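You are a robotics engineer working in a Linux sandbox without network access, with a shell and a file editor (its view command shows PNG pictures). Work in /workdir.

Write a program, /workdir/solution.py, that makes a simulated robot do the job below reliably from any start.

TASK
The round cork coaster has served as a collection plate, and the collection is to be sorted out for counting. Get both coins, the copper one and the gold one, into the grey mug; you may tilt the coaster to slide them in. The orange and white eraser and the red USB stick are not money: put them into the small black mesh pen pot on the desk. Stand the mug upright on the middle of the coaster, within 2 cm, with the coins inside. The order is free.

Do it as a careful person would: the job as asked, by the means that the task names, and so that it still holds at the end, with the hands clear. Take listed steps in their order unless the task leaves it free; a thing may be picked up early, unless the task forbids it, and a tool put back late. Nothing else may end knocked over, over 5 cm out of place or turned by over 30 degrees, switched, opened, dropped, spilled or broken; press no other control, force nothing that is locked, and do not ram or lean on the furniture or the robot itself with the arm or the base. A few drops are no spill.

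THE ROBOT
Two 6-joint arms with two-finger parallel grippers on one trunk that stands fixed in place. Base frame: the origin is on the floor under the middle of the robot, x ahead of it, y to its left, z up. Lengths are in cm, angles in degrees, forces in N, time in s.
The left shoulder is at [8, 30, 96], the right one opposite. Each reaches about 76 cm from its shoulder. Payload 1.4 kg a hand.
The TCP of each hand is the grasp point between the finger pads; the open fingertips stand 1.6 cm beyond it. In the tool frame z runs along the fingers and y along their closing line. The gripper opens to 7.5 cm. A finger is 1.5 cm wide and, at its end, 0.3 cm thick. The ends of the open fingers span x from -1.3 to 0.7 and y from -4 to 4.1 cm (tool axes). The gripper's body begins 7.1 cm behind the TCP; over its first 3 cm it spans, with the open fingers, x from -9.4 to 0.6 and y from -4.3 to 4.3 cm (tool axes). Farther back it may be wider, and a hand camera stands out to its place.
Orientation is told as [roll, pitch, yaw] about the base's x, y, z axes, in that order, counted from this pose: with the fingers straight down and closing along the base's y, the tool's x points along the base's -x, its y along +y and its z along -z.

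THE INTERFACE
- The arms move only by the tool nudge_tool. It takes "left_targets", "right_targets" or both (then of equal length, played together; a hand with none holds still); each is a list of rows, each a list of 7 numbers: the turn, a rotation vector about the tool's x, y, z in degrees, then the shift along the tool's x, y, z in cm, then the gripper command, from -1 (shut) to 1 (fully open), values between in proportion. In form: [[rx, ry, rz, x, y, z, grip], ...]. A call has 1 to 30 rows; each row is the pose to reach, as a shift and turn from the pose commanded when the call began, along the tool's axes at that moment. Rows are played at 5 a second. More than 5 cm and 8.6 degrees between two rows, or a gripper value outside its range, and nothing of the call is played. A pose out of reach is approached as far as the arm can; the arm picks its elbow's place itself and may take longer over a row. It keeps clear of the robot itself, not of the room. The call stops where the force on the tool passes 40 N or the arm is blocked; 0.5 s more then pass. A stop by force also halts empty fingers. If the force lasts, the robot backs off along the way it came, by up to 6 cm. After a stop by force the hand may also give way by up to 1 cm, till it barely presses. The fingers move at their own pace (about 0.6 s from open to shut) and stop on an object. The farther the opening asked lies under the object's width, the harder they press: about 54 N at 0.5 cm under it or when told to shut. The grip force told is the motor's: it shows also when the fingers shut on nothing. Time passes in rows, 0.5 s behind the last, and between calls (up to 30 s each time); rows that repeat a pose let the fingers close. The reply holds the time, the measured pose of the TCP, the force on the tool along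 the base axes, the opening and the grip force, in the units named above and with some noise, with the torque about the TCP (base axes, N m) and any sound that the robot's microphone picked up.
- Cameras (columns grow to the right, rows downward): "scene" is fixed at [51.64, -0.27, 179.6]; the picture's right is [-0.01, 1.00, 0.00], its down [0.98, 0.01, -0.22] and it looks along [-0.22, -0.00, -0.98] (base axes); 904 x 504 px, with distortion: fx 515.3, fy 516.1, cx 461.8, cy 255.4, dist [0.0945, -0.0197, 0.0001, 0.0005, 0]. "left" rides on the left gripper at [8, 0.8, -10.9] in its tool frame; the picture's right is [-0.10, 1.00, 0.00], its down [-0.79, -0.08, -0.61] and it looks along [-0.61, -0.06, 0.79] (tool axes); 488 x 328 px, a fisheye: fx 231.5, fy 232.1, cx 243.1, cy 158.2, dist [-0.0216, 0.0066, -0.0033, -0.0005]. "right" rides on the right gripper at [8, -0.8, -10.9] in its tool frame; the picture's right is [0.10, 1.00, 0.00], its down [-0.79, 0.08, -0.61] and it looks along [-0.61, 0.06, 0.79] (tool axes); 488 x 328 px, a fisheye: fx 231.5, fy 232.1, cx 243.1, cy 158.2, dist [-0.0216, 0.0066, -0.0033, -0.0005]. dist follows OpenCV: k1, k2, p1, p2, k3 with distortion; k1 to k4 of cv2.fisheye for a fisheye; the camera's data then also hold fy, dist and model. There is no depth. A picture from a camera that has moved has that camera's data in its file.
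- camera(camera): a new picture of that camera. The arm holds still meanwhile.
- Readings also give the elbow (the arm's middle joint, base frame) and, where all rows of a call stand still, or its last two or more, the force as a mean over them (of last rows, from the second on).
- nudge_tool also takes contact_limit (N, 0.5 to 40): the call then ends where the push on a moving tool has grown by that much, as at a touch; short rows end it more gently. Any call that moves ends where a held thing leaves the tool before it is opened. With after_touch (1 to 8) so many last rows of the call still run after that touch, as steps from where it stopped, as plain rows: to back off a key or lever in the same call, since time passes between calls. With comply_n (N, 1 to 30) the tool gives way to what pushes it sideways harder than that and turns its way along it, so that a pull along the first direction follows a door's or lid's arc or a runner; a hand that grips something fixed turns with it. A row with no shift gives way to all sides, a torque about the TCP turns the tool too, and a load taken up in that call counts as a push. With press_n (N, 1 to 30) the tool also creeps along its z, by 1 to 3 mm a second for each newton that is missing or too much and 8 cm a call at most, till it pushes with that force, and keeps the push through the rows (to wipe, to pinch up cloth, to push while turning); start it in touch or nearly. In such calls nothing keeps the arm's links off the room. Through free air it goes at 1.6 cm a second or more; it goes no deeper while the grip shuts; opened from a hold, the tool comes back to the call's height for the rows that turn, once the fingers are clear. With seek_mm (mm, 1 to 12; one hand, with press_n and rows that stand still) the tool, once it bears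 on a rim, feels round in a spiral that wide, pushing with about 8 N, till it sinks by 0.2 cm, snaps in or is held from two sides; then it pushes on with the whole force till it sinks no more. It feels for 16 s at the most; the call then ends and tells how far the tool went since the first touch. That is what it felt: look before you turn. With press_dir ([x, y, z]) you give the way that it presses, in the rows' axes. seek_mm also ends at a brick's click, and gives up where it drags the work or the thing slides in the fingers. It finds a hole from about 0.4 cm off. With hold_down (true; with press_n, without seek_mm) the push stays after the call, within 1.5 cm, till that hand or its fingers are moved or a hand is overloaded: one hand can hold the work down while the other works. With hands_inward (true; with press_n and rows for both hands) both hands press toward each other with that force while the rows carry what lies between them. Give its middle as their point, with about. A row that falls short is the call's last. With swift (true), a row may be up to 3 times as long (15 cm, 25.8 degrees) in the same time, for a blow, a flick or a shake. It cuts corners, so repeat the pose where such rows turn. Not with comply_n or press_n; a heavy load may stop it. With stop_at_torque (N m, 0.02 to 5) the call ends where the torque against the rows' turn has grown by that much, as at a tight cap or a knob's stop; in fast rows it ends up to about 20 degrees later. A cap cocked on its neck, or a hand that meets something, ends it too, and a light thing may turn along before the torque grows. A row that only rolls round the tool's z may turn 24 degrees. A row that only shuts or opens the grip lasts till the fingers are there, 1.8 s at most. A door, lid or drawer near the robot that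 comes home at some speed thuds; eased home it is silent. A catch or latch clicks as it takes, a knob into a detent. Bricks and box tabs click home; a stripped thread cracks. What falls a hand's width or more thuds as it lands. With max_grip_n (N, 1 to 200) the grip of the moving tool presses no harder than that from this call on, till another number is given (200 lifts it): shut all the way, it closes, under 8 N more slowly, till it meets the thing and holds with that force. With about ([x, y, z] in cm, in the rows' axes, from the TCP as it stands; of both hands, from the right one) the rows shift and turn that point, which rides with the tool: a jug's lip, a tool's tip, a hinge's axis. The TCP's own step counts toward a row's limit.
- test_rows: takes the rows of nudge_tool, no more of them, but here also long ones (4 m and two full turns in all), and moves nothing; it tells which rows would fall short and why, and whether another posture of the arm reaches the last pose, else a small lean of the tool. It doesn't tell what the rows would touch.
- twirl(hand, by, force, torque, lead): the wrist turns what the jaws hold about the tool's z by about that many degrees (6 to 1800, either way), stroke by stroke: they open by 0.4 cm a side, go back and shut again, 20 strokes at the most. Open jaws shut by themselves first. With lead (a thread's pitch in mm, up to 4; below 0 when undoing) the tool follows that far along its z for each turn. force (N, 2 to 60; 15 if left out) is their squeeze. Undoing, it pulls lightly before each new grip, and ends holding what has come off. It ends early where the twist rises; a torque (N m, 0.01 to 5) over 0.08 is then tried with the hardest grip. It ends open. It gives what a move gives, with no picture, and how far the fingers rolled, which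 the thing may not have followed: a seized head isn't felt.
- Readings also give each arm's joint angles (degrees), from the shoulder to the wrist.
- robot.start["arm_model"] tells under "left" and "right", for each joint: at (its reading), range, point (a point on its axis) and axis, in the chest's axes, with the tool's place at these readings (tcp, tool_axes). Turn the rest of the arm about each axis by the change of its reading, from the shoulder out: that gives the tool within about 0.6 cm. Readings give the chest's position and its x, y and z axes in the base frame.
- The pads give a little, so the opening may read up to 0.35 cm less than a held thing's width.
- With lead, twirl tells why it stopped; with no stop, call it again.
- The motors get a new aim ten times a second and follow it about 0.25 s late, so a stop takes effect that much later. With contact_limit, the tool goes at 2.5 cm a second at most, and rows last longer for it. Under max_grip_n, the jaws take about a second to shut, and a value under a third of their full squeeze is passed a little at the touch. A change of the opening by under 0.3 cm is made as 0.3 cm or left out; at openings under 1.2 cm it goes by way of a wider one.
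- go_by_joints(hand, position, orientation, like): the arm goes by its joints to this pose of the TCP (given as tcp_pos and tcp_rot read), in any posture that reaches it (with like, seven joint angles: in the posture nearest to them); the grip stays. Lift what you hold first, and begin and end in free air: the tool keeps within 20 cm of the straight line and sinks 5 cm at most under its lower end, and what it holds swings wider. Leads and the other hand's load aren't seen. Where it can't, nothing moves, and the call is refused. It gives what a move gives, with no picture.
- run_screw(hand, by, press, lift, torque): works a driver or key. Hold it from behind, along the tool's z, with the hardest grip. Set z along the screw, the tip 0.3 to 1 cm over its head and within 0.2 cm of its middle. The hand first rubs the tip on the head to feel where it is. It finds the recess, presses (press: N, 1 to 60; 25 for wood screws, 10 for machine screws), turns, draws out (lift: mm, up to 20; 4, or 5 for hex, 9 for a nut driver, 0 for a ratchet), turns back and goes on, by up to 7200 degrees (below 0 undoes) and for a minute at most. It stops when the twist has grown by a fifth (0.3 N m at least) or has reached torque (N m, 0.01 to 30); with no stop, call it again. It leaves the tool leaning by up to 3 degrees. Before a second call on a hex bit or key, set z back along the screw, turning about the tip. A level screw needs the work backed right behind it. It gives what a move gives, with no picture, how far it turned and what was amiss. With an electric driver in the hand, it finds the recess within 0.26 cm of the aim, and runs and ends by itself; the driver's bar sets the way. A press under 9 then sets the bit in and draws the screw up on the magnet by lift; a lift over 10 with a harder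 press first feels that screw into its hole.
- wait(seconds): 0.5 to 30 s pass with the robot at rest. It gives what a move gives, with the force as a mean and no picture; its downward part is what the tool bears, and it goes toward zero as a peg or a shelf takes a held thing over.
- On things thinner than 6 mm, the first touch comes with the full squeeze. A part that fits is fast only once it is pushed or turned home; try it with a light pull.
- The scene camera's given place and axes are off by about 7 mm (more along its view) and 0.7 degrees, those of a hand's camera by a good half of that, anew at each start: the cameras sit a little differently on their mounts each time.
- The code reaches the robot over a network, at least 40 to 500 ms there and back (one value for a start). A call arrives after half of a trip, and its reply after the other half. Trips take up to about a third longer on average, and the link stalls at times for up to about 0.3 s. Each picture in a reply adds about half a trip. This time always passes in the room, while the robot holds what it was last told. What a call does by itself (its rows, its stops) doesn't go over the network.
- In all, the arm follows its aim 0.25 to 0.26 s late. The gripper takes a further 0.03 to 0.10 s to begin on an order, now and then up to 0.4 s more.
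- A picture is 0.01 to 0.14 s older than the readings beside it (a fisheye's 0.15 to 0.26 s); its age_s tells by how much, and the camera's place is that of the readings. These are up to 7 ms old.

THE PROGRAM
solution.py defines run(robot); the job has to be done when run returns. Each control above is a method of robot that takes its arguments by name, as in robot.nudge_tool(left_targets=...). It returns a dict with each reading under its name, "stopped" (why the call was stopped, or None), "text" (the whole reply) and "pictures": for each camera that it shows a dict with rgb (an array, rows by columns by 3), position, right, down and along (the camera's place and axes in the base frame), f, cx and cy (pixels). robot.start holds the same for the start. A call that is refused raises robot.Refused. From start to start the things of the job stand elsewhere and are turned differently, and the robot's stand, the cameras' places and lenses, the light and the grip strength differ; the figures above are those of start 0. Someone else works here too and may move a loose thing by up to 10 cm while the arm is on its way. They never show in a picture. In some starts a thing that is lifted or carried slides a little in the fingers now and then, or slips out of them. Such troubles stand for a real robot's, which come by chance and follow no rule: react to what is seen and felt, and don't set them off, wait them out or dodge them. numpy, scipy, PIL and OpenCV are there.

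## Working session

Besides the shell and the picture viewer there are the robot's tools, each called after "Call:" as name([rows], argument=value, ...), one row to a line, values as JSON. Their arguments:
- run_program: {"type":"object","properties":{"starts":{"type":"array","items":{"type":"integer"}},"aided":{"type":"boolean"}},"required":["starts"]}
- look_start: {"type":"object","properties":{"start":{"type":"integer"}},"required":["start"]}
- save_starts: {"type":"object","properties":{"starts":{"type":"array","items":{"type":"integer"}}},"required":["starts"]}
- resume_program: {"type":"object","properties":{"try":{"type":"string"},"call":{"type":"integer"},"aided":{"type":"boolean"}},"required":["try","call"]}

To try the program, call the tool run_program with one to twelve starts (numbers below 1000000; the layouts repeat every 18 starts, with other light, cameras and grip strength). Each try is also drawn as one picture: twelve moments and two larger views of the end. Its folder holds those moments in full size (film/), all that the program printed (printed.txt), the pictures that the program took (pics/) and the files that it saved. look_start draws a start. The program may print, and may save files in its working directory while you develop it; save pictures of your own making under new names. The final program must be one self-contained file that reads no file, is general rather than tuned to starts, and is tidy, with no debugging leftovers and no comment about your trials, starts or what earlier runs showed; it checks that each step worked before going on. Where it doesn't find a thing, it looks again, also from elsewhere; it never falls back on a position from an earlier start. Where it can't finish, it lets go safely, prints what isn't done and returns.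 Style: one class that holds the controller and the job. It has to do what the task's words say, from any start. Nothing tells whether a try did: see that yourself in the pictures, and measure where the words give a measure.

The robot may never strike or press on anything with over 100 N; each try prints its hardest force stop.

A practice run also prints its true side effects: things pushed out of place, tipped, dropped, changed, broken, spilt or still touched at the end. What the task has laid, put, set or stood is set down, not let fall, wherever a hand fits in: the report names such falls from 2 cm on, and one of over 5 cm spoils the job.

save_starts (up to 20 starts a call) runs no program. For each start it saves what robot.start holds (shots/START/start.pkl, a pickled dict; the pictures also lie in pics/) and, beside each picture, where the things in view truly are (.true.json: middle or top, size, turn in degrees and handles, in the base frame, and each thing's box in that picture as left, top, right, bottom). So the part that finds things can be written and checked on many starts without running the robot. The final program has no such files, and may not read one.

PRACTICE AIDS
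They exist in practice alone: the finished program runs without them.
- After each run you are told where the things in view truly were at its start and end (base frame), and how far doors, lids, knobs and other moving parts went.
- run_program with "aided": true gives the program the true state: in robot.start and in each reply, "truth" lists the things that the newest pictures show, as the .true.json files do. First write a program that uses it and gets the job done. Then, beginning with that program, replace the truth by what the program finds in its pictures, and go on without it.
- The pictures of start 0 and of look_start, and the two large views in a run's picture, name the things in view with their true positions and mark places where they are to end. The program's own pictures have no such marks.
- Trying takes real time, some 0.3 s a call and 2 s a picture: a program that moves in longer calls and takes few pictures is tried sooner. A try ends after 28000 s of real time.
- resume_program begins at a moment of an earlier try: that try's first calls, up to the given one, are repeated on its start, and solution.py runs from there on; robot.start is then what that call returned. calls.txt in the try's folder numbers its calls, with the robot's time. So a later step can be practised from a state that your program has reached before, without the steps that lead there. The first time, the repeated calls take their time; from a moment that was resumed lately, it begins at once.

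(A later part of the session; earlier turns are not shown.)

Call:
run_program(starts=[78,79,80,81,82,83,84,85,86])

```text
start 78: the program ran to its end; ended at 317 s after 209 calls; force stops 0; side effects: none; picture: runs/024_start78/film.png
truly, at the start (base frame, cm): coin middle [23.1, 23.1, 75.7], turned -22.0 degrees; mug middle [39.0, -2.5, 79.7], turned -45.0 degrees; coin middle [26.8, 21.6, 75.7], turned -22.0 degrees; eraser middle [56.6, -7.7, 75.6], turned 60.0 degrees; pen pot middle [59.8, -20.0, 79.9], turned -61.0 degrees; red usb stick middle [45.9, -15.6, 75.4], turned 143.0 degrees; coaster top [25.2, 22.8, 75.6], turned -22.0 degrees; buckle watch strap middle [39.2, 27.7, 75.2], turned to 0.9 degrees (shut -20.0, open 75.0); smart watch middle [43.1, 24.0, 75.5], turned 47.0 degrees; blue phone middle [29.5, 37.3, 75.4], turned 56.0 degrees; long watch strap middle [47.9, 19.6, 75.2], turned to 0.8 degrees (shut -20.0, open 75.0); pen middle [44.8, 16.5, 75.5], turned -43.0 degrees; phone charging disc middle [56.0, 42.6, 88.1], turned to -0.0 degrees (shut 0.0, open 73.0); coaster middle [25.2, 22.8, 75.3], turned -22.0 degrees; control key middle [57.0, 22.0, 77.6], slid to -0.0 (shut 0.0, open 0.4); shift key middle [59.1, 22.6, 77.6], slid to -0.0 (shut 0.0, open 0.4)
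truly, at the end (base frame, cm): coin middle [24.9, 23.6, 76.6], turned -49.0 degrees; mug middle [25.1, 22.1, 80.3], turned -69.0 degrees; coin middle [24.5, 23.7, 76.4], turned -43.0 degrees; eraser middle [59.3, -19.4, 76.0], turned 35.0 degrees; pen pot middle [59.8, -20.0, 79.9], turned -61.0 degrees; red usb stick middle [61.0, -20.8, 76.3], turned 139.0 degrees; coaster top [24.8, 22.6, 75.6], turned -22.0 degrees; buckle watch strap middle [39.2, 27.7, 75.2], turned to 0.9 degrees (shut -20.0, open 75.0); smart watch middle [43.1, 24.0, 75.5], turned 47.0 degrees; blue phone middle [29.5, 37.3, 75.4], turned 56.0 degrees; long watch strap middle [47.9, 19.6, 75.2], turned to 0.8 degrees (shut -20.0, open 75.0); pen middle [44.8, 16.5, 75.5], turned -43.0 degrees; phone charging disc middle [56.0, 42.6, 88.1], turned to -0.0 degrees (shut 0.0, open 73.0); coaster middle [24.8, 22.6, 75.3], turned -22.0 degrees; control key middle [57.0, 22.0, 77.6], slid to -0.0 (shut 0.0, open 0.4); shift key middle [59.1, 22.6, 77.6], slid to -0.0 (shut 0.0, open 0.4)
truly, parts that move: buckle watch strap turns from -20 (shut) to 75 (open) degrees: 0.9 at the start, 0.9 to 0.9 on the way, 0.9 at the end; long watch strap turns from -20 (shut) to 75 (open) degrees: 0.8 at the start, 0.8 to 0.8 on the way, 0.8 at the end; phone charging disc turns from 0 (shut) to 73 (open) degrees: -0 at the start, -0 to -0 on the way, -0 at the end; control key slides from 0 (shut) to 4 (open) mm: -0 at the start, -0 to -0 on the way, -0 at the end; shift key slides from 0 (shut) to 4 (open) mm: -0 at the start, -0 to -0 on the way, -0 at the end; system key slides from 0 (shut) to 4 (open) mm: -0 at the start, -0 to -0 on the way, -0 at the end; earbud case lid turns from 0 (shut) to 105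 (open) degrees: -0 at the start, -0 to -0 on the way, -0 at the end; alt key slides from 0 (shut) to 4 (open) mm: -0 at the start, -0 to -0 on the way, -0 at the end
The job is done.
calls 209, clock 315, cpu 11

start 79: the program ran to its end; ended at 286 s after 217 calls; force stops 0; side effects: none; picture: runs/024_start79/film.png
truly, at the start (base frame, cm): coin middle [25.1, -3.5, 75.7], turned 21.0 degrees; mug middle [38.7, 3.0, 79.7], turned -45.0 degrees; coin middle [28.8, -2.1, 75.7], turned 21.0 degrees; eraser middle [58.2, -12.2, 75.6], turned -2.0 degrees; pen pot middle [59.3, -28.9, 79.9], turned -12.0 degrees; red usb stick middle [45.9, -22.6, 75.4], turned 143.0 degrees; coaster top [26.8, -2.3, 75.6], turned 21.0 degrees; buckle watch strap middle [39.2, 20.6, 75.2], turned to 0.9 degrees (shut -20.0, open 75.0); blue phone middle [29.5, 30.2, 75.4], turned 56.0 degrees; phone charging disc middle [56.0, 35.5, 88.1], turned to -0.0 degrees (shut 0.0, open 73.0); smart watch middle [43.1, 17.0, 75.5], turned 47.0 degrees; charging stand middle [58.9, 34.6, 81.7], turned -34.0 degrees; long watch strap middle [47.9, 12.5, 75.2], turned to 0.8 degrees (shut -20.0, open 75.0); pen middle [44.8, 9.4, 75.5], turned -43.0 degrees; control key middle [57.0, 14.9, 77.6], slid to -0.0 (shut 0.0, open 0.4); caps lock key middle [60.1, 17.2, 77.7], slid to -0.0 (shut 0.0, open 0.4)
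truly, at the end (base frame, cm): coin middle [26.6, -2.0, 76.6], turned 1.0 degrees; mug middle [27.4, -3.5, 80.3], turned -72.0 degrees; coin middle [27.1, -1.8, 76.4], turned -9.0 degrees; eraser middle [59.4, -28.9, 76.0], turned 3.0 degrees; pen pot middle [59.3, -28.9, 79.9], turned -12.0 degrees; red usb stick middle [60.3, -27.2, 76.7], turned -87.0 degrees; coaster top [27.0, -2.6, 75.6], turned 21.0 degrees; buckle watch strap middle [39.2, 20.6, 75.2], turned to 0.9 degrees (shut -20.0, open 75.0); blue phone middle [29.5, 30.2, 75.4], turned 56.0 degrees; phone charging disc middle [56.0, 35.5, 88.1], turned to -0.0 degrees (shut 0.0, open 73.0); smart watch middle [43.1, 17.0, 75.5], turned 47.0 degrees; charging stand middle [58.9, 34.6, 81.7], turned -34.0 degrees; long watch strap middle [47.9, 12.5, 75.2], turned to 0.8 degrees (shut -20.0, open 75.0); pen middle [44.8, 9.4, 75.5], turned -43.0 degrees; control key middle [57.0, 14.9, 77.6], slid to -0.0 (shut 0.0, open 0.4); caps lock key middle [60.1, 17.2, 77.7], slid to -0.0 (shut 0.0, open 0.4)
truly, parts that move: buckle watch strap turns from -20 (shut) to 75 (open) degrees: 0.9 at the start, 0.9 to 0.9 on the way, 0.9 at the end; phone charging disc turns from 0 (shut) to 73 (open) degrees: -0 at the start, -0 to -0 on the way, -0 at the end; long watch strap turns from -20 (shut) to 75 (open) degrees: 0.8 at the start, 0.8 to 0.8 on the way, 0.8 at the end; control key slides from 0 (shut) to 4 (open) mm: -0 at the start, -0 to -0 on the way, -0 at the end; caps lock key slides from 0 (shut) to 4 (open) mm: -0 at the start, -0 to -0 on the way, -0 at the end; earbud case lid turns from 0 (shut) to 105 (open) degrees: -0 at the start, -0 to -0 on the way, -0 at the end; system key slides from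 0 (shut) to 4 (open) mm: -0 at the start, -0 to -0 on the way, -0 at the end; second alt key slides from 0 (shut) to 4 (open) mm: -0 at the start, -0 to -0 on the way, -0 at the end
The job is done.
calls 217, clock 285, cpu 11

start 80: the program ran to its end; ended at 259 s after 213 calls; force stops 0; side effects: none; picture: runs/024_start80/film.png
truly, at the start (base frame, cm): coin middle [33.9, 0.1, 75.7], turned 8.0 degrees; mug middle [46.5, -8.5, 79.7], turned -45.0 degrees; coin middle [37.8, 0.6, 75.7], turned 8.0 degrees; eraser middle [60.7, -7.1, 75.6], turned 46.0 degrees; pen pot middle [61.9, -30.1, 79.9], turned -97.0 degrees; red usb stick middle [49.4, -19.1, 75.4], turned 143.0 degrees; coaster top [35.8, 0.8, 75.6], turned 8.0 degrees; buckle watch strap middle [42.8, 24.1, 75.2], turned to 0.9 degrees (shut -20.0, open 75.0); blue phone middle [33.0, 33.7, 75.4], turned 56.0 degrees; smart watch middle [46.7, 20.5, 75.5], turned 47.0 degrees; phone charging disc middle [59.5, 39.0, 88.1], turned to -0.0 degrees (shut 0.0, open 73.0); long watch strap middle [51.4, 16.1, 75.2], turned to 0.8 degrees (shut -20.0, open 75.0); pen middle [48.3, 12.9, 75.5], turned -43.0 degrees; control key middle [60.5, 18.5, 77.6], slid to -0.0 (shut 0.0, open 0.4); charging stand middle [62.4, 38.2, 81.7], turned -34.0 degrees; shift key middle [62.6, 19.1, 77.6], slid to -0.0 (shut 0.0, open 0.4)
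truly, at the end (base frame, cm): coin middle [36.1, 0.9, 76.4], turned -1.0 degrees; mug middle [37.1, -0.3, 80.3], turned -51.0 degrees; coin middle [36.5, 0.6, 76.6], turned -46.0 degrees; eraser middle [61.7, -30.2, 76.0], turned -157.0 degrees; pen pot middle [61.7, -30.1, 79.9], turned -97.0 degrees; red usb stick middle [63.4, -29.3, 77.0], turned -86.0 degrees; coaster top [36.3, 0.7, 75.6], turned 8.0 degrees; buckle watch strap middle [42.8, 24.1, 75.2], turned to 0.9 degrees (shut -20.0, open 75.0); blue phone middle [33.0, 33.7, 75.4], turned 56.0 degrees; smart watch middle [46.7, 20.5, 75.5], turned 47.0 degrees; phone charging disc middle [59.5, 39.0, 88.1], turned to -0.0 degrees (shut 0.0, open 73.0); long watch strap middle [51.4, 16.1, 75.2], turned to 0.8 degrees (shut -20.0, open 75.0); pen middle [48.3, 12.9, 75.5], turned -43.0 degrees; control key middle [60.5, 18.5, 77.6], slid to -0.0 (shut 0.0, open 0.4); charging stand middle [62.4, 38.2, 81.7], turned -34.0 degrees; shift key middle [62.6, 19.1, 77.6], slid to -0.0 (shut 0.0, open 0.4)
truly, parts that move: buckle watch strap turns from -20 (shut) to 75 (open) degrees: 0.9 at the start, 0.9 to 0.9 on the way, 0.9 at the end; phone charging disc turns from 0 (shut) to 73 (open) degrees: -0 at the start, -0 to -0 on the way, -0 at the end; long watch strap turns from -20 (shut) to 75 (open) degrees: 0.8 at the start, 0.8 to 0.8 on the way, 0.8 at the end; control key slides from 0 (shut) to 4 (open) mm: -0 at the start, -0 to -0 on the way, -0 at the end; shift key slides from 0 (shut) to 4 (open) mm: -0 at the start, -0 to -0 on the way, -0 at the end; earbud case lid turns from 0 (shut) to 105 (open) degrees: -0 at the start, -0 to -0 on the way, -0 at the end; second alt key slides from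 0 (shut) to 4 (open) mm: -0 at the start, -0 to -0 on the way, -0 at the end; function key slides from 0 (shut) to 4 (open) mm: -0 at the start, -0 to -0 on the way, -0 at the end
The job is done.
calls 213, clock 258, cpu 10

start 81: the program ran to its end; ended at 837 s after 645 calls; force stops 0; side effects: none; picture: runs/024_start81/film.png
truly, at the start (base frame, cm): coin middle [22.0, -7.5, 75.7], turned -1.0 degrees; mug middle [35.4, -28.2, 79.7], turned -90.0 degrees; coin middle [26.0, -7.5, 75.7], turned -1.0 degrees; eraser middle [38.1, -58.9, 75.6], turned -88.0 degrees; pen pot middle [30.9, -50.2, 79.9], turned -92.0 degrees; red usb stick middle [21.5, -48.5, 75.4], turned 98.0 degrees; coaster top [24.0, -7.0, 75.6], turned -1.0 degrees; desk lamp middle [39.6, 39.2, 95.5], turned 85.0 degrees; pen middle [43.3, -25.0, 75.5], turned -88.0 degrees; earbud case lid middle [45.5, -40.0, 77.1], turned to -0.0 degrees (shut 0.0, open 105.0); long watch strap middle [47.7, -25.0, 75.2], turned to 0.8 degrees (shut -20.0, open 75.0); earbud case middle [45.5, -40.0, 75.8], turned -98.0 degrees; desk lamp switch middle [33.5, 44.0, 77.2], slid to -0.0 (shut 0.0, open 0.2); smart watch middle [47.5, -18.5, 75.5], turned 2.0 degrees; control key middle [55.9, -29.8, 77.6], slid to -0.0 (shut 0.0, open 0.4); system key middle [55.8, -32.1, 77.6], slid to -0.0 (shut 0.0, open 0.4)
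truly, at the end (base frame, cm): mug middle [23.3, -11.6, 79.9], turned -67.0 degrees; eraser middle [28.9, -51.3, 78.5], turned -114.0 degrees; pen pot middle [30.9, -50.2, 79.9], turned -92.0 degrees; red usb stick middle [31.1, -48.5, 75.8], turned -153.0 degrees; coaster top [19.8, -5.2, 75.6], turned -2.0 degrees; desk lamp middle [39.6, 39.2, 95.5], turned 85.0 degrees; pen middle [43.3, -25.0, 75.5], turned -88.0 degrees; earbud case lid middle [45.5, -40.0, 77.1], turned to -0.0 degrees (shut 0.0, open 105.0); long watch strap middle [48.1, -23.7, 75.2], turned to 0.8 degrees (shut -20.0, open 75.0); earbud case middle [45.5, -40.0, 75.8], turned -98.0 degrees; desk lamp switch middle [33.5, 44.0, 77.2], slid to -0.0 (shut 0.0, open 0.2); control key middle [55.9, -29.8, 77.6], slid to -0.0 (shut 0.0, open 0.4); system key middle [55.8, -32.1, 77.6], slid to -0.0 (shut 0.0, open 0.4); alt key middle [55.7, -34.5, 77.6], slid to -0.0 (shut 0.0, open 0.4); smart watch middle [48.1, -17.2, 75.5], turned 0.0 degrees; shift key middle [57.7, -30.8, 77.6], slid to -0.0 (shut 0.0, open 0.4)
truly, parts that move: earbud case lid turns from 0 (shut) to 105 (open) degrees: -0 at the start, -0 to -0 on the way, -0 at the end; long watch strap turns from -20 (shut) to 75 (open) degrees: 0.8 at the start, 0.6 to 1 on the way, 0.8 at the end; desk lamp switch slides from 0 (shut) to 2 (open) mm: -0 at the start, -0 to -0 on the way, -0 at the end; control key slides from 0 (shut) to 4 (open) mm: -0 at the start, -0 to -0 on the way, -0 at the end; system key slides from 0 (shut) to 4 (open) mm: -0 at the start, -0 to -0 on the way, -0 at the end; buckle watch strap turns from -20 (shut) to 75 (open) degrees: 0.9 at the start, 0.9 to 1.5 on the way, 1.2 at the end; shift key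 slides from 0 (shut) to 4 (open) mm: -0 at the start, -0 to -0 on the way, -0 at the end; caps lock key slides from 0 (shut) to 4 (open) mm: -0 at the start, -0 to -0 on the way, -0 at the end
Setback: the fingers missed the coin: they shut to 0.0 cm.
Setback: the fingertips don't come to stand beside the coin.
Setback: the hand doesn't keep to its way with the mug.
Setback: the right hand doesn't see the pen pot.
Setback: the right hand doesn't see the pen pot.
Setback: neither arm can pull the coaster.
Setback: something is in the way under the right hand.
Setback: the mug can't be seen.
Not done: standing the mug on the middle of the coaster.
calls 645, clock 837, cpu 42

start 82: the program ran to its end; ended at 276 s after 220 calls; force stops 0; side effects: none; picture: runs/024_start82/film.png
truly, at the start (base frame, cm): coin middle [26.6, 14.0, 75.7], turned 6.0 degrees; mug middle [43.3, -1.4, 79.7], turned -45.0 degrees; coin middle [30.6, 14.4, 75.7], turned 6.0 degrees; eraser middle [60.3, -3.6, 75.6], turned 135.0 degrees; pen pot middle [53.2, -21.8, 79.9], turned 125.0 degrees; red usb stick middle [45.9, -15.6, 75.4], turned 143.0 degrees; coaster top [28.6, 14.7, 75.6], turned 6.0 degrees; buckle watch strap middle [39.2, 27.7, 75.2], turned to 0.9 degrees (shut -20.0, open 75.0); smart watch middle [43.1, 24.0, 75.5], turned 47.0 degrees; blue phone middle [29.5, 37.3, 75.4], turned 56.0 degrees; long watch strap middle [47.9, 19.6, 75.2], turned to 0.8 degrees (shut -20.0, open 75.0); pen middle [44.8, 16.5, 75.5], turned -43.0 degrees; phone charging disc middle [56.0, 42.6, 88.1], turned to -0.0 degrees (shut 0.0, open 73.0); control key middle [57.0, 22.0, 77.6], slid to -0.0 (shut 0.0, open 0.4); coaster middle [28.6, 14.7,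 75.3], turned 6.0 degrees; shift key middle [59.1, 22.6, 77.6], slid to -0.0 (shut 0.0, open 0.4)
truly, at the end (base frame, cm): coin middle [27.7, 14.7, 76.6], turned 5.0 degrees; mug middle [29.4, 13.4, 80.3], turned -48.0 degrees; coin middle [27.6, 15.0, 76.4], turned 5.0 degrees; eraser middle [53.3, -22.0, 76.0], turned -17.0 degrees; pen pot middle [53.3, -21.8, 79.9], turned 126.0 degrees; red usb stick middle [53.2, -22.0, 77.0], turned 52.0 degrees; coaster top [28.4, 14.2, 75.6], turned 6.0 degrees; buckle watch strap middle [39.2, 27.7, 75.2], turned to 0.9 degrees (shut -20.0, open 75.0); smart watch middle [43.1, 24.0, 75.5], turned 47.0 degrees; blue phone middle [29.5, 37.3, 75.4], turned 56.0 degrees; long watch strap middle [47.9, 19.6, 75.2], turned to 0.8 degrees (shut -20.0, open 75.0); pen middle [44.8, 16.5, 75.5], turned -43.0 degrees; phone charging disc middle [56.0, 42.6, 88.1], turned to -0.0 degrees (shut 0.0, open 73.0); control key middle [57.0, 22.0, 77.6], slid to -0.0 (shut 0.0, open 0.4); shift key middle [59.1, 22.6, 77.6], slid to -0.0 (shut 0.0, open 0.4); coaster middle [28.4, 14.2, 75.3], turned 6.0 degrees
truly, parts that move: buckle watch strap turns from -20 (shut) to 75 (open) degrees: 0.9 at the start, 0.9 to 0.9 on the way, 0.9 at the end; long watch strap turns from -20 (shut) to 75 (open) degrees: 0.8 at the start, 0.8 to 0.8 on the way, 0.8 at the end; phone charging disc turns from 0 (shut) to 73 (open) degrees: -0 at the start, -0 to -0 on the way, -0 at the end; control key slides from 0 (shut) to 4 (open) mm: -0 at the start, -0 to -0 on the way, -0 at the end; shift key slides from 0 (shut) to 4 (open) mm: -0 at the start, -0 to -0 on the way, -0 at the end; earbud case lid turns from 0 (shut) to 105 (open) degrees: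 -0 at the start, -0 to -0 on the way, -0 at the end; alt key slides from 0 (shut) to 4 (open) mm: -0 at the start, -0 to -0 on the way, -0 at the end; system key slides from 0 (shut) to 4 (open) mm: -0 at the start, -0 to -0 on the way, -0 at the end
The job is done.
calls 220, clock 275, cpu 11

start 83: the program ran to its end; ended at 279 s after 243 calls; force stops 0; side effects: none; picture: runs/024_start83/film.png
truly, at the start (base frame, cm): coin middle [25.2, 25.8, 75.7], turned -124.0 degrees; mug middle [37.8, 7.1, 79.7], turned -45.0 degrees; coin middle [23.0, 22.4, 75.7], turned -124.0 degrees; eraser middle [52.7, 2.5, 75.6], turned 159.0 degrees; pen pot middle [56.7, -11.3, 79.9], turned 162.0 degrees; red usb stick middle [42.4, -12.0, 75.4], turned 143.0 degrees; coaster top [24.5, 23.8, 75.6], turned -124.0 degrees; smart watch middle [39.6, 27.6, 75.5], turned 47.0 degrees; buckle watch strap middle [35.7, 31.2, 75.2], turned to 0.9 degrees (shut -20.0, open 75.0); long watch strap middle [44.3, 23.2, 75.2], turned to 0.8 degrees (shut -20.0, open 75.0); pen middle [41.2, 20.0, 75.5], turned -43.0 degrees; control key middle [53.5, 25.5, 77.6], slid to -0.0 (shut 0.0, open 0.4); shift key middle [55.5, 26.1, 77.6], slid to -0.0 (shut 0.0, open 0.4); system key middle [55.1, 23.8, 77.6], slid to -0.0 (shut 0.0, open 0.4); caps lock key middle [56.6, 27.8, 77.7], slid to -0.0 (shut 0.0, open 0.4); phone charging disc middle [52.4, 46.1, 88.1], turned to -0.0 degrees (shut 0.0, open 73.0)
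truly, at the end (base frame, cm): coin middle [24.4, 24.1, 76.4], turned 143.0 degrees; mug middle [24.5, 22.9, 80.3], turned -98.0 degrees; coin middle [24.8, 24.5, 76.6], turned -174.0 degrees; eraser middle [56.3, -11.1, 76.0], turned 31.0 degrees; pen pot middle [56.6, -11.6, 79.9], turned 163.0 degrees; red usb stick middle [56.0, -10.7, 77.0], turned 134.0 degrees; coaster top [24.6, 24.1, 75.6], turned -123.0 degrees; smart watch middle [39.6, 27.6, 75.5], turned 47.0 degrees; buckle watch strap middle [35.7, 31.2, 75.2], turned to 0.9 degrees (shut -20.0, open 75.0); long watch strap middle [44.3, 23.2, 75.2], turned to 0.8 degrees (shut -20.0, open 75.0); pen middle [41.2, 20.0, 75.5], turned -43.0 degrees; control key middle [53.5, 25.5, 77.6], slid to -0.0 (shut 0.0, open 0.4); shift key middle [55.5, 26.1, 77.6], slid to -0.0 (shut 0.0, open 0.4); system key middle [55.1, 23.8, 77.6], slid to -0.0 (shut 0.0, open 0.4); caps lock key middle [56.6, 27.8, 77.7], slid to -0.0 (shut 0.0, open 0.4); phone charging disc middle [52.4, 46.1, 88.1], turned to -0.0 degrees (shut 0.0, open 73.0)
truly, parts that move: buckle watch strap turns from -20 (shut) to 75 (open) degrees: 0.9 at the start, 0.9 to 0.9 on the way, 0.9 at the end; long watch strap turns from -20 (shut) to 75 (open) degrees: 0.8 at the start, 0.8 to 0.8 on the way, 0.8 at the end; control key slides from 0 (shut) to 4 (open) mm: -0 at the start, -0 to -0 on the way, -0 at the end; shift key slides from 0 (shut) to 4 (open) mm: -0 at the start, -0 to -0 on the way, -0 at the end; system key slides from 0 (shut) to 4 (open) mm: -0 at the start, -0 to -0 on the way, -0 at the end; caps lock key slides from 0 (shut) to 4 (open) mm: -0 at the start, -0 to -0 on the way, -0 at the end; phone charging disc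 turns from 0 (shut) to 73 (open) degrees: -0 at the start, -0 to -0 on the way, -0 at the end; earbud case lid turns from 0 (shut) to 105 (open) degrees: -0 at the start, -0 to -0 on the way, -0 at the end
The job is done.
calls 243, clock 279, cpu 12

start 84: the program ran to its end; ended at 267 s after 216 calls; force stops 0; side effects: none; picture: runs/024_start84/film.png
truly, at the start (base frame, cm): coin middle [35.2, 5.6, 75.7], turned 141.0 degrees; mug middle [47.6, 0.4, 79.7], turned -45.0 degrees; coin middle [32.1, 8.2, 75.7], turned 141.0 degrees; eraser middle [51.8, -10.2, 75.6], turned 94.0 degrees; pen pot middle [61.4, -14.4, 79.9], turned -51.0 degrees; red usb stick middle [42.4, -12.0, 75.4], turned 143.0 degrees; coaster top [33.4, 6.5, 75.6], turned 141.0 degrees; smart watch middle [39.6, 27.6, 75.5], turned 47.0 degrees; buckle watch strap middle [35.7, 31.2, 75.2], turned to 0.9 degrees (shut -20.0, open 75.0); long watch strap middle [44.3, 23.2, 75.2], turned to 0.8 degrees (shut -20.0, open 75.0); pen middle [41.2, 20.0, 75.5], turned -43.0 degrees; control key middle [53.5, 25.5, 77.6], slid to -0.0 (shut 0.0, open 0.4); shift key middle [55.5, 26.1, 77.6], slid to -0.0 (shut 0.0, open 0.4); system key middle [55.1, 23.8, 77.6], slid to -0.0 (shut 0.0, open 0.4); caps lock key middle [56.6, 27.8, 77.7], slid to -0.0 (shut 0.0, open 0.4); phone charging disc middle [52.4, 46.1, 88.1], turned to -0.0 degrees (shut 0.0, open 73.0)
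truly, at the end (base frame, cm): coin middle [32.7, 6.5, 76.6], turned 142.0 degrees; mug middle [33.8, 5.0, 80.3], turned -49.0 degrees; coin middle [33.3, 6.6, 76.4], turned 143.0 degrees; eraser middle [62.2, -15.2, 76.5], turned 44.0 degrees; pen pot middle [61.4, -14.4, 79.9], turned -51.0 degrees; red usb stick middle [61.5, -13.6, 76.3], turned -49.0 degrees; coaster top [33.2, 6.4, 75.6], turned 141.0 degrees; smart watch middle [39.6, 27.6, 75.5], turned 47.0 degrees; buckle watch strap middle [35.7, 31.2, 75.2], turned to 0.9 degrees (shut -20.0, open 75.0); long watch strap middle [44.3, 23.2, 75.2], turned to 0.8 degrees (shut -20.0, open 75.0); pen middle [41.2, 20.0, 75.5], turned -43.0 degrees; control key middle [53.5, 25.5, 77.6], slid to -0.0 (shut 0.0, open 0.4); shift key middle [55.5, 26.1, 77.6], slid to -0.0 (shut 0.0, open 0.4); system key middle [55.1, 23.8, 77.6], slid to -0.0 (shut 0.0, open 0.4); caps lock key middle [56.6, 27.8, 77.7], slid to -0.0 (shut 0.0, open 0.4); phone charging disc middle [52.4, 46.1, 88.1], turned to -0.0 degrees (shut 0.0, open 73.0)
truly, parts that move: buckle watch strap turns from -20 (shut) to 75 (open) degrees: 0.9 at the start, 0.9 to 0.9 on the way, 0.9 at the end; long watch strap turns from -20 (shut) to 75 (open) degrees: 0.8 at the start, 0.8 to 0.8 on the way, 0.8 at the end; control key slides from 0 (shut) to 4 (open) mm: -0 at the start, -0 to -0 on the way, -0 at the end; shift key slides from 0 (shut) to 4 (open) mm: -0 at the start, -0 to -0 on the way, -0 at the end; system key slides from 0 (shut) to 4 (open) mm: -0 at the start, -0 to -0 on the way, -0 at the end; caps lock key slides from 0 (shut) to 4 (open) mm: -0 at the start, -0 to -0 on the way, -0 at the end; phone charging disc turns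 from 0 (shut) to 73 (open) degrees: -0 at the start, -0 to -0 on the way, -0 at the end; earbud case lid turns from 0 (shut) to 105 (open) degrees: -0 at the start, -0 to -0 on the way, -0 at the end
The job is done.
calls 216, clock 266, cpu 11

start 85: the program ran to its end; ended at 451 s after 314 calls; force stops 0; side effects: pen pot tipped; usb stick on the floor; eraser on the floor; pen pot was pushed out of place; pen pot was dropped, not set down; picture: runs/024_start85/film.png
truly, at the start (base frame, cm): coin middle [27.7, 11.9, 75.7], turned -172.0 degrees; mug middle [36.9, -5.5, 79.7], turned -45.0 degrees; coin middle [23.8, 11.3, 75.7], turned -172.0 degrees; eraser middle [51.9, 0.6, 75.6], turned 110.0 degrees; pen pot middle [61.4, -12.7, 79.9], turned -133.0 degrees; red usb stick middle [45.9, -15.6, 75.4], turned 143.0 degrees; coaster top [25.8, 11.1, 75.6], turned -172.0 degrees; buckle watch strap middle [39.2, 27.7, 75.2], turned to 0.9 degrees (shut -20.0, open 75.0); smart watch middle [43.1, 24.0, 75.5], turned 47.0 degrees; blue phone middle [29.5, 37.3, 75.4], turned 56.0 degrees; long watch strap middle [47.9, 19.6, 75.2], turned to 0.8 degrees (shut -20.0, open 75.0); pen middle [44.8, 16.5, 75.5], turned -43.0 degrees; phone charging disc middle [56.0, 42.6, 88.1], turned to -0.0 degrees (shut 0.0, open 73.0); control key middle [57.0, 22.0, 77.6], slid to -0.0 (shut 0.0, open 0.4); shift key middle [59.1, 22.6, 77.6], slid to -0.0 (shut 0.0, open 0.4); caps lock key middle [60.1, 24.2, 77.7], slid to -0.0 (shut 0.0, open 0.4)
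truly, at the end (base frame, cm): coin middle [25.4, 11.9, 76.4], turned 161.0 degrees; mug middle [26.0, 10.2, 80.3], turned -71.0 degrees; coin middle [25.5, 11.8, 76.6], turned 158.0 degrees; eraser middle [29.0, -56.6, 0.6], turned -118.0 degrees; pen pot middle [28.9, -42.0, 4.0], turned -12.0 degrees; red usb stick middle [23.3, -54.3, 0.4], turned -141.0 degrees; coaster top [25.7, 10.9, 75.6], turned -171.0 degrees; buckle watch strap middle [39.2, 27.7, 75.2], turned to 0.9 degrees (shut -20.0, open 75.0); smart watch middle [43.1, 24.0, 75.5], turned 47.0 degrees; long watch strap middle [47.9, 19.6, 75.2], turned to 0.8 degrees (shut -20.0, open 75.0); pen middle [44.8, 16.5, 75.5], turned -43.0 degrees; control key middle [57.0, 22.0, 77.6], slid to -0.0 (shut 0.0, open 0.4); shift key middle [59.1, 22.6, 77.6], slid to -0.0 (shut 0.0, open 0.4); caps lock key middle [60.1, 24.2, 77.7], slid to -0.0 (shut 0.0, open 0.4); system key middle [58.6, 20.2, 77.6], slid to -0.0 (shut 0.0, open 0.4); tab key middle [61.4, 25.7, 77.8], slid to -0.0 (shut 0.0, open 0.4)
truly, parts that move: buckle watch strap turns from -20 (shut) to 75 (open) degrees: 0.9 at the start, 0.9 to 0.9 on the way, 0.9 at the end; long watch strap turns from -20 (shut) to 75 (open) degrees: 0.8 at the start, 0.8 to 0.8 on the way, 0.8 at the end; phone charging disc turns from 0 (shut) to 73 (open) degrees: -0 at the start, -0 to -0 on the way, -0 at the end; control key slides from 0 (shut) to 4 (open) mm: -0 at the start, -0 to -0 on the way, -0 at the end; shift key slides from 0 (shut) to 4 (open) mm: -0 at the start, -0 to -0 on the way, -0 at the end; caps lock key slides from 0 (shut) to 4 (open) mm: -0 at the start, -0 to -0 on the way, -0 at the end; earbud case lid turns from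 0 (shut) to 105 (open) degrees: -0 at the start, -0 to -0 on the way, -0 at the end; alt key slides from 0 (shut) to 4 (open) mm: -0 at the start, -0 to -0 on the way, -0 at the end
Setback: something is in the way under the right hand.
Setback: the pen pot can't be seen.
Setback: the pen pot can't be seen.
Not done: putting the USB stick into the pen pot.
calls 314, clock 450, cpu 18

start 86: the program ran to its end; ended at 357 s after 288 calls; force stops 0; side effects: none; picture: runs/024_start86/film.png
truly, at the start (base frame, cm): coin middle [23.5, 12.1, 75.7], turned -155.0 degrees; mug middle [40.4, -3.5, 79.7], turned -45.0 degrees; coin middle [19.8, 10.4, 75.7], turned -155.0 degrees; eraser middle [54.8, 1.9, 75.6], turned -55.0 degrees; pen pot middle [63.2, -25.6, 79.9], turned 110.0 degrees; red usb stick middle [49.4, -19.1, 75.4], turned 143.0 degrees; coaster top [21.8, 10.8, 75.6], turned -155.0 degrees; buckle watch strap middle [42.8, 24.1, 75.2], turned to 0.9 degrees (shut -20.0, open 75.0); blue phone middle [33.0, 33.7, 75.4], turned 56.0 degrees; smart watch middle [46.7, 20.5, 75.5], turned 47.0 degrees; phone charging disc middle [59.5, 39.0, 88.1], turned to -0.0 degrees (shut 0.0, open 73.0); long watch strap middle [51.4, 16.1, 75.2], turned to 0.8 degrees (shut -20.0, open 75.0); pen middle [48.3, 12.9, 75.5], turned -43.0 degrees; control key middle [60.5, 18.5, 77.6], slid to -0.0 (shut 0.0, open 0.4); charging stand middle [62.4, 38.2, 81.7], turned -34.0 degrees; shift key middle [62.6, 19.1, 77.6], slid to -0.0 (shut 0.0, open 0.4)
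truly, at the end (base frame, cm): coin middle [23.6, 11.0, 76.4], turned -178.0 degrees; mug middle [24.1, 10.3, 80.3], turned -70.0 degrees; coin middle [23.1, 12.9, 76.5], turned -160.0 degrees; eraser middle [63.4, -25.7, 76.0], turned -146.0 degrees; pen pot middle [63.3, -25.6, 79.9], turned 110.0 degrees; red usb stick middle [62.2, -24.5, 76.7], turned -56.0 degrees; coaster top [24.0, 10.9, 75.6], turned -156.0 degrees; buckle watch strap middle [42.8, 24.1, 75.2], turned to 0.9 degrees (shut -20.0, open 75.0); blue phone middle [33.0, 33.7, 75.4], turned 56.0 degrees; smart watch middle [46.7, 20.5, 75.5], turned 47.0 degrees; phone charging disc middle [59.5, 39.0, 88.1], turned to -0.0 degrees (shut 0.0, open 73.0); long watch strap middle [51.4, 16.1, 75.2], turned to 0.8 degrees (shut -20.0, open 75.0); pen middle [48.3, 12.9, 75.5], turned -43.0 degrees; control key middle [60.5, 18.5, 77.6], slid to -0.0 (shut 0.0, open 0.4); charging stand middle [62.4, 38.2, 81.7], turned -34.0 degrees; shift key middle [62.6, 19.1, 77.6], slid to -0.0 (shut 0.0, open 0.4)
truly, parts that move: buckle watch strap turns from -20 (shut) to 75 (open) degrees: 0.9 at the start, 0.9 to 0.9 on the way, 0.9 at the end; phone charging disc turns from 0 (shut) to 73 (open) degrees: -0 at the start, -0 to -0 on the way, -0 at the end; long watch strap turns from -20 (shut) to 75 (open) degrees: 0.8 at the start, 0.8 to 0.8 on the way, 0.8 at the end; control key slides from 0 (shut) to 4 (open) mm: -0 at the start, -0 to -0 on the way, -0 at the end; shift key slides from 0 (shut) to 4 (open) mm: -0 at the start, -0 to -0 on the way, -0 at the end; earbud case lid turns from 0 (shut) to 105 (open) degrees: -0 at the start, -0 to -0 on the way, -0 at the end; system key slides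 from 0 (shut) to 4 (open) mm: -0 at the start, -0 to -0 on the way, -0 at the end; alt key slides from 0 (shut) to 4 (open) mm: -0 at the start, -0 to -0 on the way, -0 at the end
Setback: the eraser slipped out of the fingers.
The job is done.
calls 288, clock 357, cpu 17
```

```bash
cd /workdir && grep -n '!!!' runs/024_start85/log.txt runs/024_start81/log.txt runs/024_start86/log.txt; grep -n "stow" runs/024_start85/log.txt
```

```text
runs/024_start85/log.txt:400:[231   325]      !!! RuntimeError('something is in the way under the right hand') 
runs/024_start85/log.txt:484:[283   405]    !!! LookupError("the pen pot can't be seen") 
runs/024_start85/log.txt:543:[314   450]    !!! LookupError("the pen pot can't be seen") 
runs/024_start81/log.txt:277:[154   197]     !!! RuntimeError('the fingers missed the coin: they shut to 0.0 cm') 
runs/024_start81/log.txt:383:[219   275]     !!! RuntimeError("the fingertips don't come to stand beside the coin") 
runs/024_start81/log.txt:590:[344   433]    !!! RuntimeError("the hand doesn't keep to its way with the mug") 
runs/024_start81/log.txt:855:[493   626]      !!! RuntimeError("the right hand doesn't see the pen pot") 
runs/024_start81/log.txt:863:[497   630]      !!! RuntimeError("the right hand doesn't see the pen pot") 
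runs/024_start81/log.txt:930:[532   670]     !!! RuntimeError('neither arm can pull the coaster') 
runs/024_start81/log.txt:963:[547   695]       !!! RuntimeError('something is in the way under the right hand') 
runs/024_start81/log.txt:1132:[645   837]    !!! LookupError("the mug can't be seen") 
runs/024_start86/log.txt:370:[207   253]        !!! RuntimeError('the eraser slipped out of the fingers') 
248:[142   195]  stow eraser
312:[178   249]  stow eraser
324:[183   259]  stow USB stick
428:[249   352]  stow USB stick
492:[284   405]  stow USB stick
```

View /workdir/runs/024_start85/film.png

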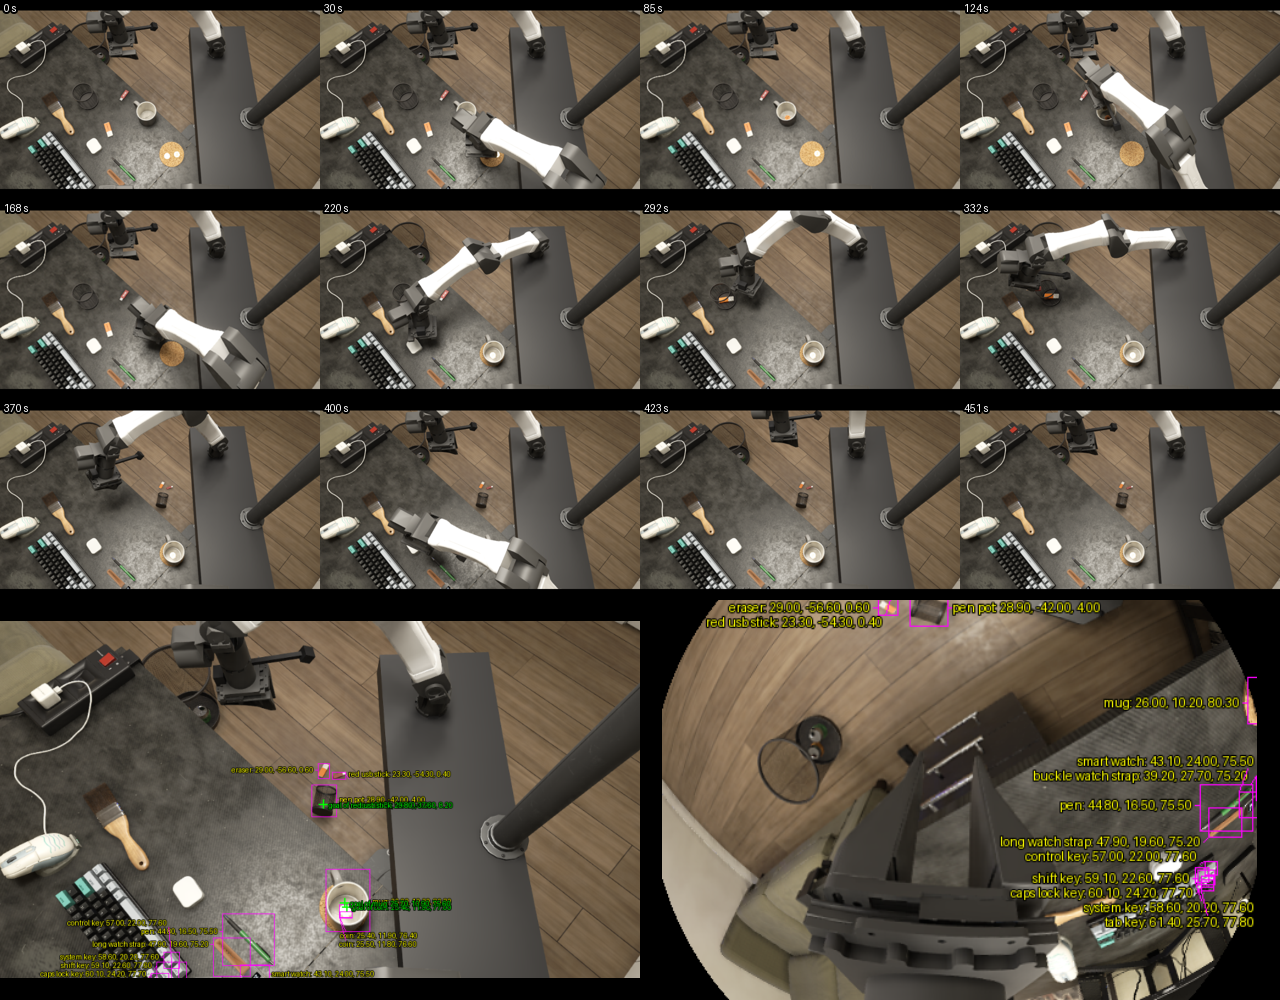

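```bash
cd /workdir && sed -n 324,432p runs/024_start85/log.txt | cut -c1-200
```

```text
[183   259]  stow USB stick
[183   259]   survey pen pot
[183   259]    park left
[183   259]    park right
[184   259]   spot <scene> USB stick None => True [46.6,-14.5,75.4] 56.00 [(0.36, [46.6, -14.5])]
[184   259]   take_bar right USB stick
[184   259]    home_in right f f look at the USB stick above=0
[184   259]     workable {position=[44.9,-14.5,90.0] hand=right cost=0.35 tool=y1/l10/r-0} look at the USB stick =>   
[184   259]     travel right [44.9,-14.5,90.0] y1/l10/r-0 within=0.90
[185   264]      . r 12r  -> [45.1,-15.1,91.5] [2.6,-10.7,0.5] w=3.01 F=[4.9,1.5,1.3]  
[187   265]     spot <right> USB stick => True [46.6,-14.5,75.4] 55.00 sh[-0.0,-0.2,-1.1] [(0.38, [46.3, -13.9])]
[188   265]     notice_moves {'pen pot', 'mug'} => ()  [(mug, 0.87), (pen pot, 0.61)]
[188   265]     workable {position=[44.9,-14.5,90.0] hand=right cost=0.34 tool=y1/l10/r-0} look at the USB stick =>   
[188   265]    home_in right f f take the USB stick above=3
[188   265]     workable {position=[46.4,-14.7,76.7] width=1.80 hand=right cost=0.31 tool=y55/l12/r0} take the USB stick =>   
[188   265]     travel right [46.4,-14.7,79.7] y55/l12/r0 within=0.40
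[189   270]      . r 12r  -> [46.6,-14.7,91.1] [-0.2,-14.6,54.3] w=4.62 F=[-2.5,-2.8,-0.4]  
[189   270]      lower right [46.4,-14.7,79.7] y55/l12/r0 within=2.00
[190   271]       . r 2r  -> [46.6,-14.4,89.7] [0.3,-15.2,54.8] w=4.62 F=[0.8,0.2,1.2]  
[191   272]       . r 2r  -> [46.5,-14.4,88.0] [0.6,-15.0,55.3] w=4.62 F=[0.4,0.2,2.4]  
[192   274]       . r 2r  -> [46.4,-14.4,86.1] [0.7,-14.6,55.2] w=4.62 F=[5.9,1.1,0.3]  
[193   275]       . r 2r  -> [46.5,-14.4,84.6] [0.3,-15.1,55.0] w=4.62 F=[-4.0,-2.0,0.7]  
[194   276]       . r 2r  -> [46.6,-14.6,82.8] [0.7,-14.8,54.7] w=4.62 F=[-2.5,-1.1,1.8]  
[195   277]      . r 1r  -> [46.4,-14.5,80.7] [0.2,-15.0,55.0] w=4.62 F=[-0.3,0.2,2.3]  
[197   278]     spot <right> USB stick => True [50.6,-16.7,75.4] 68.00 sh[-0.0,-0.2,-1.1] [(0.95, [50.6, -16.7])]
[198   278]     notice_moves {'pen pot', 'mug'} => ()  [(mug, 0.87), (pen pot, 0.59)]
[198   278]     workable {position=[50.4,-17.0,76.9] width=1.80 hand=right cost=0.26 tool=y68/l16/r-6} take the USB stick =>   
[198   278]     travel right [50.4,-17.0,79.9] y68/l16/r-6 within=0.40
[199   282]      . r 10r  -> [49.7,-17.0,90.4] [-5.6,-17.5,67.7] w=4.62 F=[-1.1,0.2,-1.8]  
[199   282]      lower right [50.4,-17.0,79.9] y68/l16/r-6 within=2.00
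[200   284]       . r 2r  -> [50.9,-16.7,89.7] [-7.1,-19.7,68.4] w=4.62 F=[2.4,0.6,2.8]  
[201   285]       . r 2r  -> [50.4,-16.8,87.7] [-6.2,-19.0,68.2] w=4.62 F=[2.5,-0.4,1.3]  
[202   286]       . r 2r  -> [50.5,-16.8,86.2] [-6.2,-18.9,68.2] w=4.62 F=[-5.2,-1.6,-0.7]  
[203   287]       . r 2r  -> [50.6,-16.8,84.9] [-6.1,-18.9,68.1] w=4.62 F=[-5.6,-1.4,1.8]  
[204   288]       . r 2r  -> [50.6,-16.8,83.2] [-6.3,-18.9,67.9] w=4.62 F=[4.0,1.0,2.1]  
[205   290]       . r 2r  -> [50.3,-16.7,81.2] [-6.3,-18.9,67.9] w=4.62 F=[0.2,-0.2,1.8]  
[207   291]     spot <right> USB stick => True [50.6,-16.7,75.4] 66.00 sh[-0.5,-0.1,-1.1] [(0.58, [51.0, -16.8])]
[208   291]     notice_moves {'pen pot', 'mug'} => ()  [(mug, 0.87), (pen pot, 0.63)]
[208   291]     workable {position=[50.4,-17.2,76.7] width=1.80 hand=right cost=0.16 tool=y66/l24/r0} take the USB stick =>   
[208   291]    straddle right USB stick {position=[50.4,-17.2,76.7] width=1.80 hand=right cost=0.16 tool=y66/l24/r0} f (1.00,1.10)
[209   293]     . r 2r  -> [50.8,-16.9,79.2] [-0.4,-26.3,66.0] w=4.62 F=[-0.1,0.7,1.2]  
[209   293]     touch_down right
[209   293]      press_down right 9 force=4
[210   296]       . r 9r {'press_n': 4} -> [51.1,-16.9,77.2] [-0.8,-26.5,66.2] w=4.62 F=[-2.7,-0.9,4.4]  
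[210   296]      press_down right 4 force=5
[211   298]       . r 4r {'press_n': 5} -> [51.1,-16.9,77.2] [-0.8,-26.5,66.2] w=4.58 F=[-1.2,-0.4,6.5]  
[213   299]     spot <right> USB stick 4 => True [50.6,-16.7,75.4] 65.00 sh[-0.6,-0.2,-0.5] [(0.62, [50.8, -16.6])]
[213   299]     => None  [(high, -0.61, [0.09, 0.04])]
[213   299]    press_down right rows=6
[214   302]     . r 6r {'press_n': 4} -> [51.6,-16.8,77.2] [-1.7,-27.2,66.6] w=2.73 F=[-3.3,-1.1,7.3]  
[214   302]    grasp right USB stick (0.40,2.60) 25 <(12, 3)>
[215   304]     . r 2r {'max_grip_n': 25} -> [51.6,-16.7,77.2] [-1.7,-27.4,66.7] w=1.71 F=[-4.5,-1.0,5.9]  
[216   305]    . r 3r  -> [50.6,-17.0,77.4] [0.6,-25.8,65.6] w=1.71 F=[-1.1,-0.7,-2.4]  
[217   306]    . r 3r  -> [51.3,-16.9,80.1] [-0.7,-27.0,66.2] w=1.71 F=[-2.3,-0.1,-3.1]  
[217   306]   drop_into right pen pot 0.90
[217   306]    reach_into right pen pot 0.90
[217   306]     home_in right f f reach into the pen pot
[217   306]      workable {position=[62.5,-12.1,83.9] hand=right cost=0.14 tool=y33/l30/r0} reach into the pen pot =>   
[217   306]      travel right [62.5,-12.1,90.0] y33/l33/r-1 within=0.90
[218   310]       . r 15r  -> [62.9,-12.4,92.5] [0.1,-37.0,32.9] w=1.71 F=[-14.5,-3.7,-3.3]  
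[219   312]       . r 2r  -> [63.0,-11.7,90.2] [1.0,-35.2,32.0] w=1.71 F=[-13.2,-4.3,-3.1]  
[221   313]      spot <right> pen pot => True [62.6,-12.0,84.8]  sh[-0.6,-0.3,-1.1] [(pen pot, 0.42), (share, 0.22, [-0.7, 1.3, -0.6])]
[222   313]      notice_moves {'mug'} => ()  [(mug, 0.86)]
[222   313]      check_load <right>
[222   313]       => None  [(1.27, [50.4, -18.1]), (1.58, [50.3, -18.4])]
[222   313]      workable {position=[63.6,-11.5,84.4] hand=right cost=0.27 tool=y33/l35/r-0} reach into the pen pot =>   
[223   315]     . r 1r  -> [63.8,-11.2,87.3] [2.0,-36.4,31.5] w=1.71 F=[15.8,4.1,-0.1]  
[224   316]     . r 1r  -> [64.4,-11.2,90.0] [1.1,-40.0,31.7] w=1.71 F=[-2.0,0.8,-1.7]  
[225   317]     . r 1r  -> [64.2,-11.3,89.2] [1.5,-39.3,31.5] w=1.71 F=[-4.3,-0.4,-0.5]  
[225   317]     lower right [63.6,-11.5,84.4] y33/l35/r-0 within=0.70
[226   318]      . r 2r  -> [64.4,-11.1,88.8] [1.4,-39.8,31.7] w=1.71 F=[4.3,0.3,1.1]  
[227   320]      . r 2r  -> [64.6,-10.8,87.5] [1.9,-40.3,31.9] w=1.71 F=[-11.7,-2.8,0.3]  
[228   321]      . r 2r  -> [65.3,-10.5,87.3] [1.1,-42.7,32.5] w=1.71 F=[-4.6,-1.0,1.7]  
[229   322]      . r 2r  -> [65.1,-10.7,87.3] [1.1,-41.9,32.2] w=1.71 F=[7.8,2.2,6.1]  
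[230   324]      . r 3r  -> [64.8,-10.9,87.1] [0.9,-41.5,32.1] w=1.71 F=[-1.0,-0.1,7.0]  
[231   325]      . r 2r  -> [64.9,-10.9,87.0] [0.8,-41.5,32.1] w=1.71 F=[5.1,1.0,9.1]  
[231   325]      !!! RuntimeError('something is in the way under the right hand') 
[231   325]    reach_into right pen pot 0.90
[231   325]     home_in right f f reach into the pen pot
[231   325]      workable {position=[63.7,-12.0,84.4] hand=right cost=0.53 tool=y3/l35/r0} reach into the pen pot =>   
[231   325]      travel right [63.7,-12.0,90.0] y3/l35/r0 within=0.90
[232   328]       . r 9r  -> [62.7,-12.4,87.4] [1.8,-31.1,1.3] w=1.71 F=[8.2,2.7,6.5]  
[233   329]       . r 3r  -> [62.4,-12.7,87.3] [0.8,-30.8,1.7] w=1.71 F=[13.0,5.0,2.9]  
[234   330]       . r 3r  -> [63.9,-12.2,90.6] [2.8,-36.7,0.7] w=1.71 F=[12.0,2.8,0.5]  
[236   332]      spot <right> pen pot => True [62.6,-12.0,84.8]  sh[0.2,1.4,-0.6] [(pen pot, 0.32), (share, 0.23, [-0.3, -0.8, 0.5])]
[237   332]      notice_moves {'mug'} => ()  [(mug, 0.87)]
[237   332]      check_load <right>
[237   332]       => None  [(1.23, [51.0, -17.2]), (1.97, [50.2, -18.7])]
[237   332]      workable {position=[62.7,-11.9,84.0] hand=right cost=-0.10 tool=y3/l30/r-0} reach into the pen pot =>   
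[238   334]     . r 2r  -> [62.6,-13.1,88.7] [4.1,-32.7,0.4] w=1.71 F=[14.8,5.0,1.3]  
[239   335]     . r 1r  -> [62.6,-13.2,89.2] [4.4,-32.7,0.6] w=1.71 F=[-10.5,-3.8,-2.3]  
[240   336]     . r 1r  -> [62.6,-13.2,89.3] [4.5,-32.6,0.5] w=1.71 F=[-6.9,-1.2,-0.7]  
[241   337]     . r 1r  -> [62.5,-13.2,88.7] [4.1,-32.1,0.6] w=1.71 F=[2.4,0.6,1.4]  
[241   337]     lower right [62.7,-11.9,84.0] y3/l30/r-0 within=0.70
[242   338]      . r 2r  -> [63.0,-13.1,87.4] [4.5,-33.3,0.3] w=1.71 F=[7.7,3.2,3.9]  
[243   340]      . r 2r  -> [63.6,-12.8,87.2] [5.4,-34.9,-0.1] w=1.71 F=[8.8,2.7,5.6]  
[244   341]      . r 2r  -> [63.7,-12.7,87.0] [5.8,-35.5,-0.7] w=1.71 F=[7.9,3.2,7.1]  
[245   342]      . r 3r  -> [59.8,-14.1,82.0] [1.6,-24.6,1.4] w=1.71 F=[1.3,1.5,2.4]  
[245   342]    release right 0.90
[246   348]     . r 2r  -> [59.8,-14.1,82.1] [1.5,-24.8,1.6] w=2.13 F=[5.8,2.0,1.8]  
[247   349]     . r 2r  -> [59.8,-14.1,82.1] [1.5,-24.8,1.6] w=2.13 F=[6.3,2.2,2.2]  
[248   351]    . r 4r  -> [58.8,-14.5,84.7] [0.8,-22.3,1.9] w=2.42 F=[-4.6,-1.6,-2.5]  
[249   352]    . r 2r  -> [59.7,-14.0,86.5] [1.4,-24.6,1.8] w=2.42 F=[2.3,0.2,-1.6]  
[249   352]  put_back 
[249   352]  stow USB stick
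[249   352]   survey pen pot
[249   352]    park left
[249   352]    park right
[249   352]     travel right [40.1,-28.8,87.9] y0/l-1/r-4 within=1.00
```

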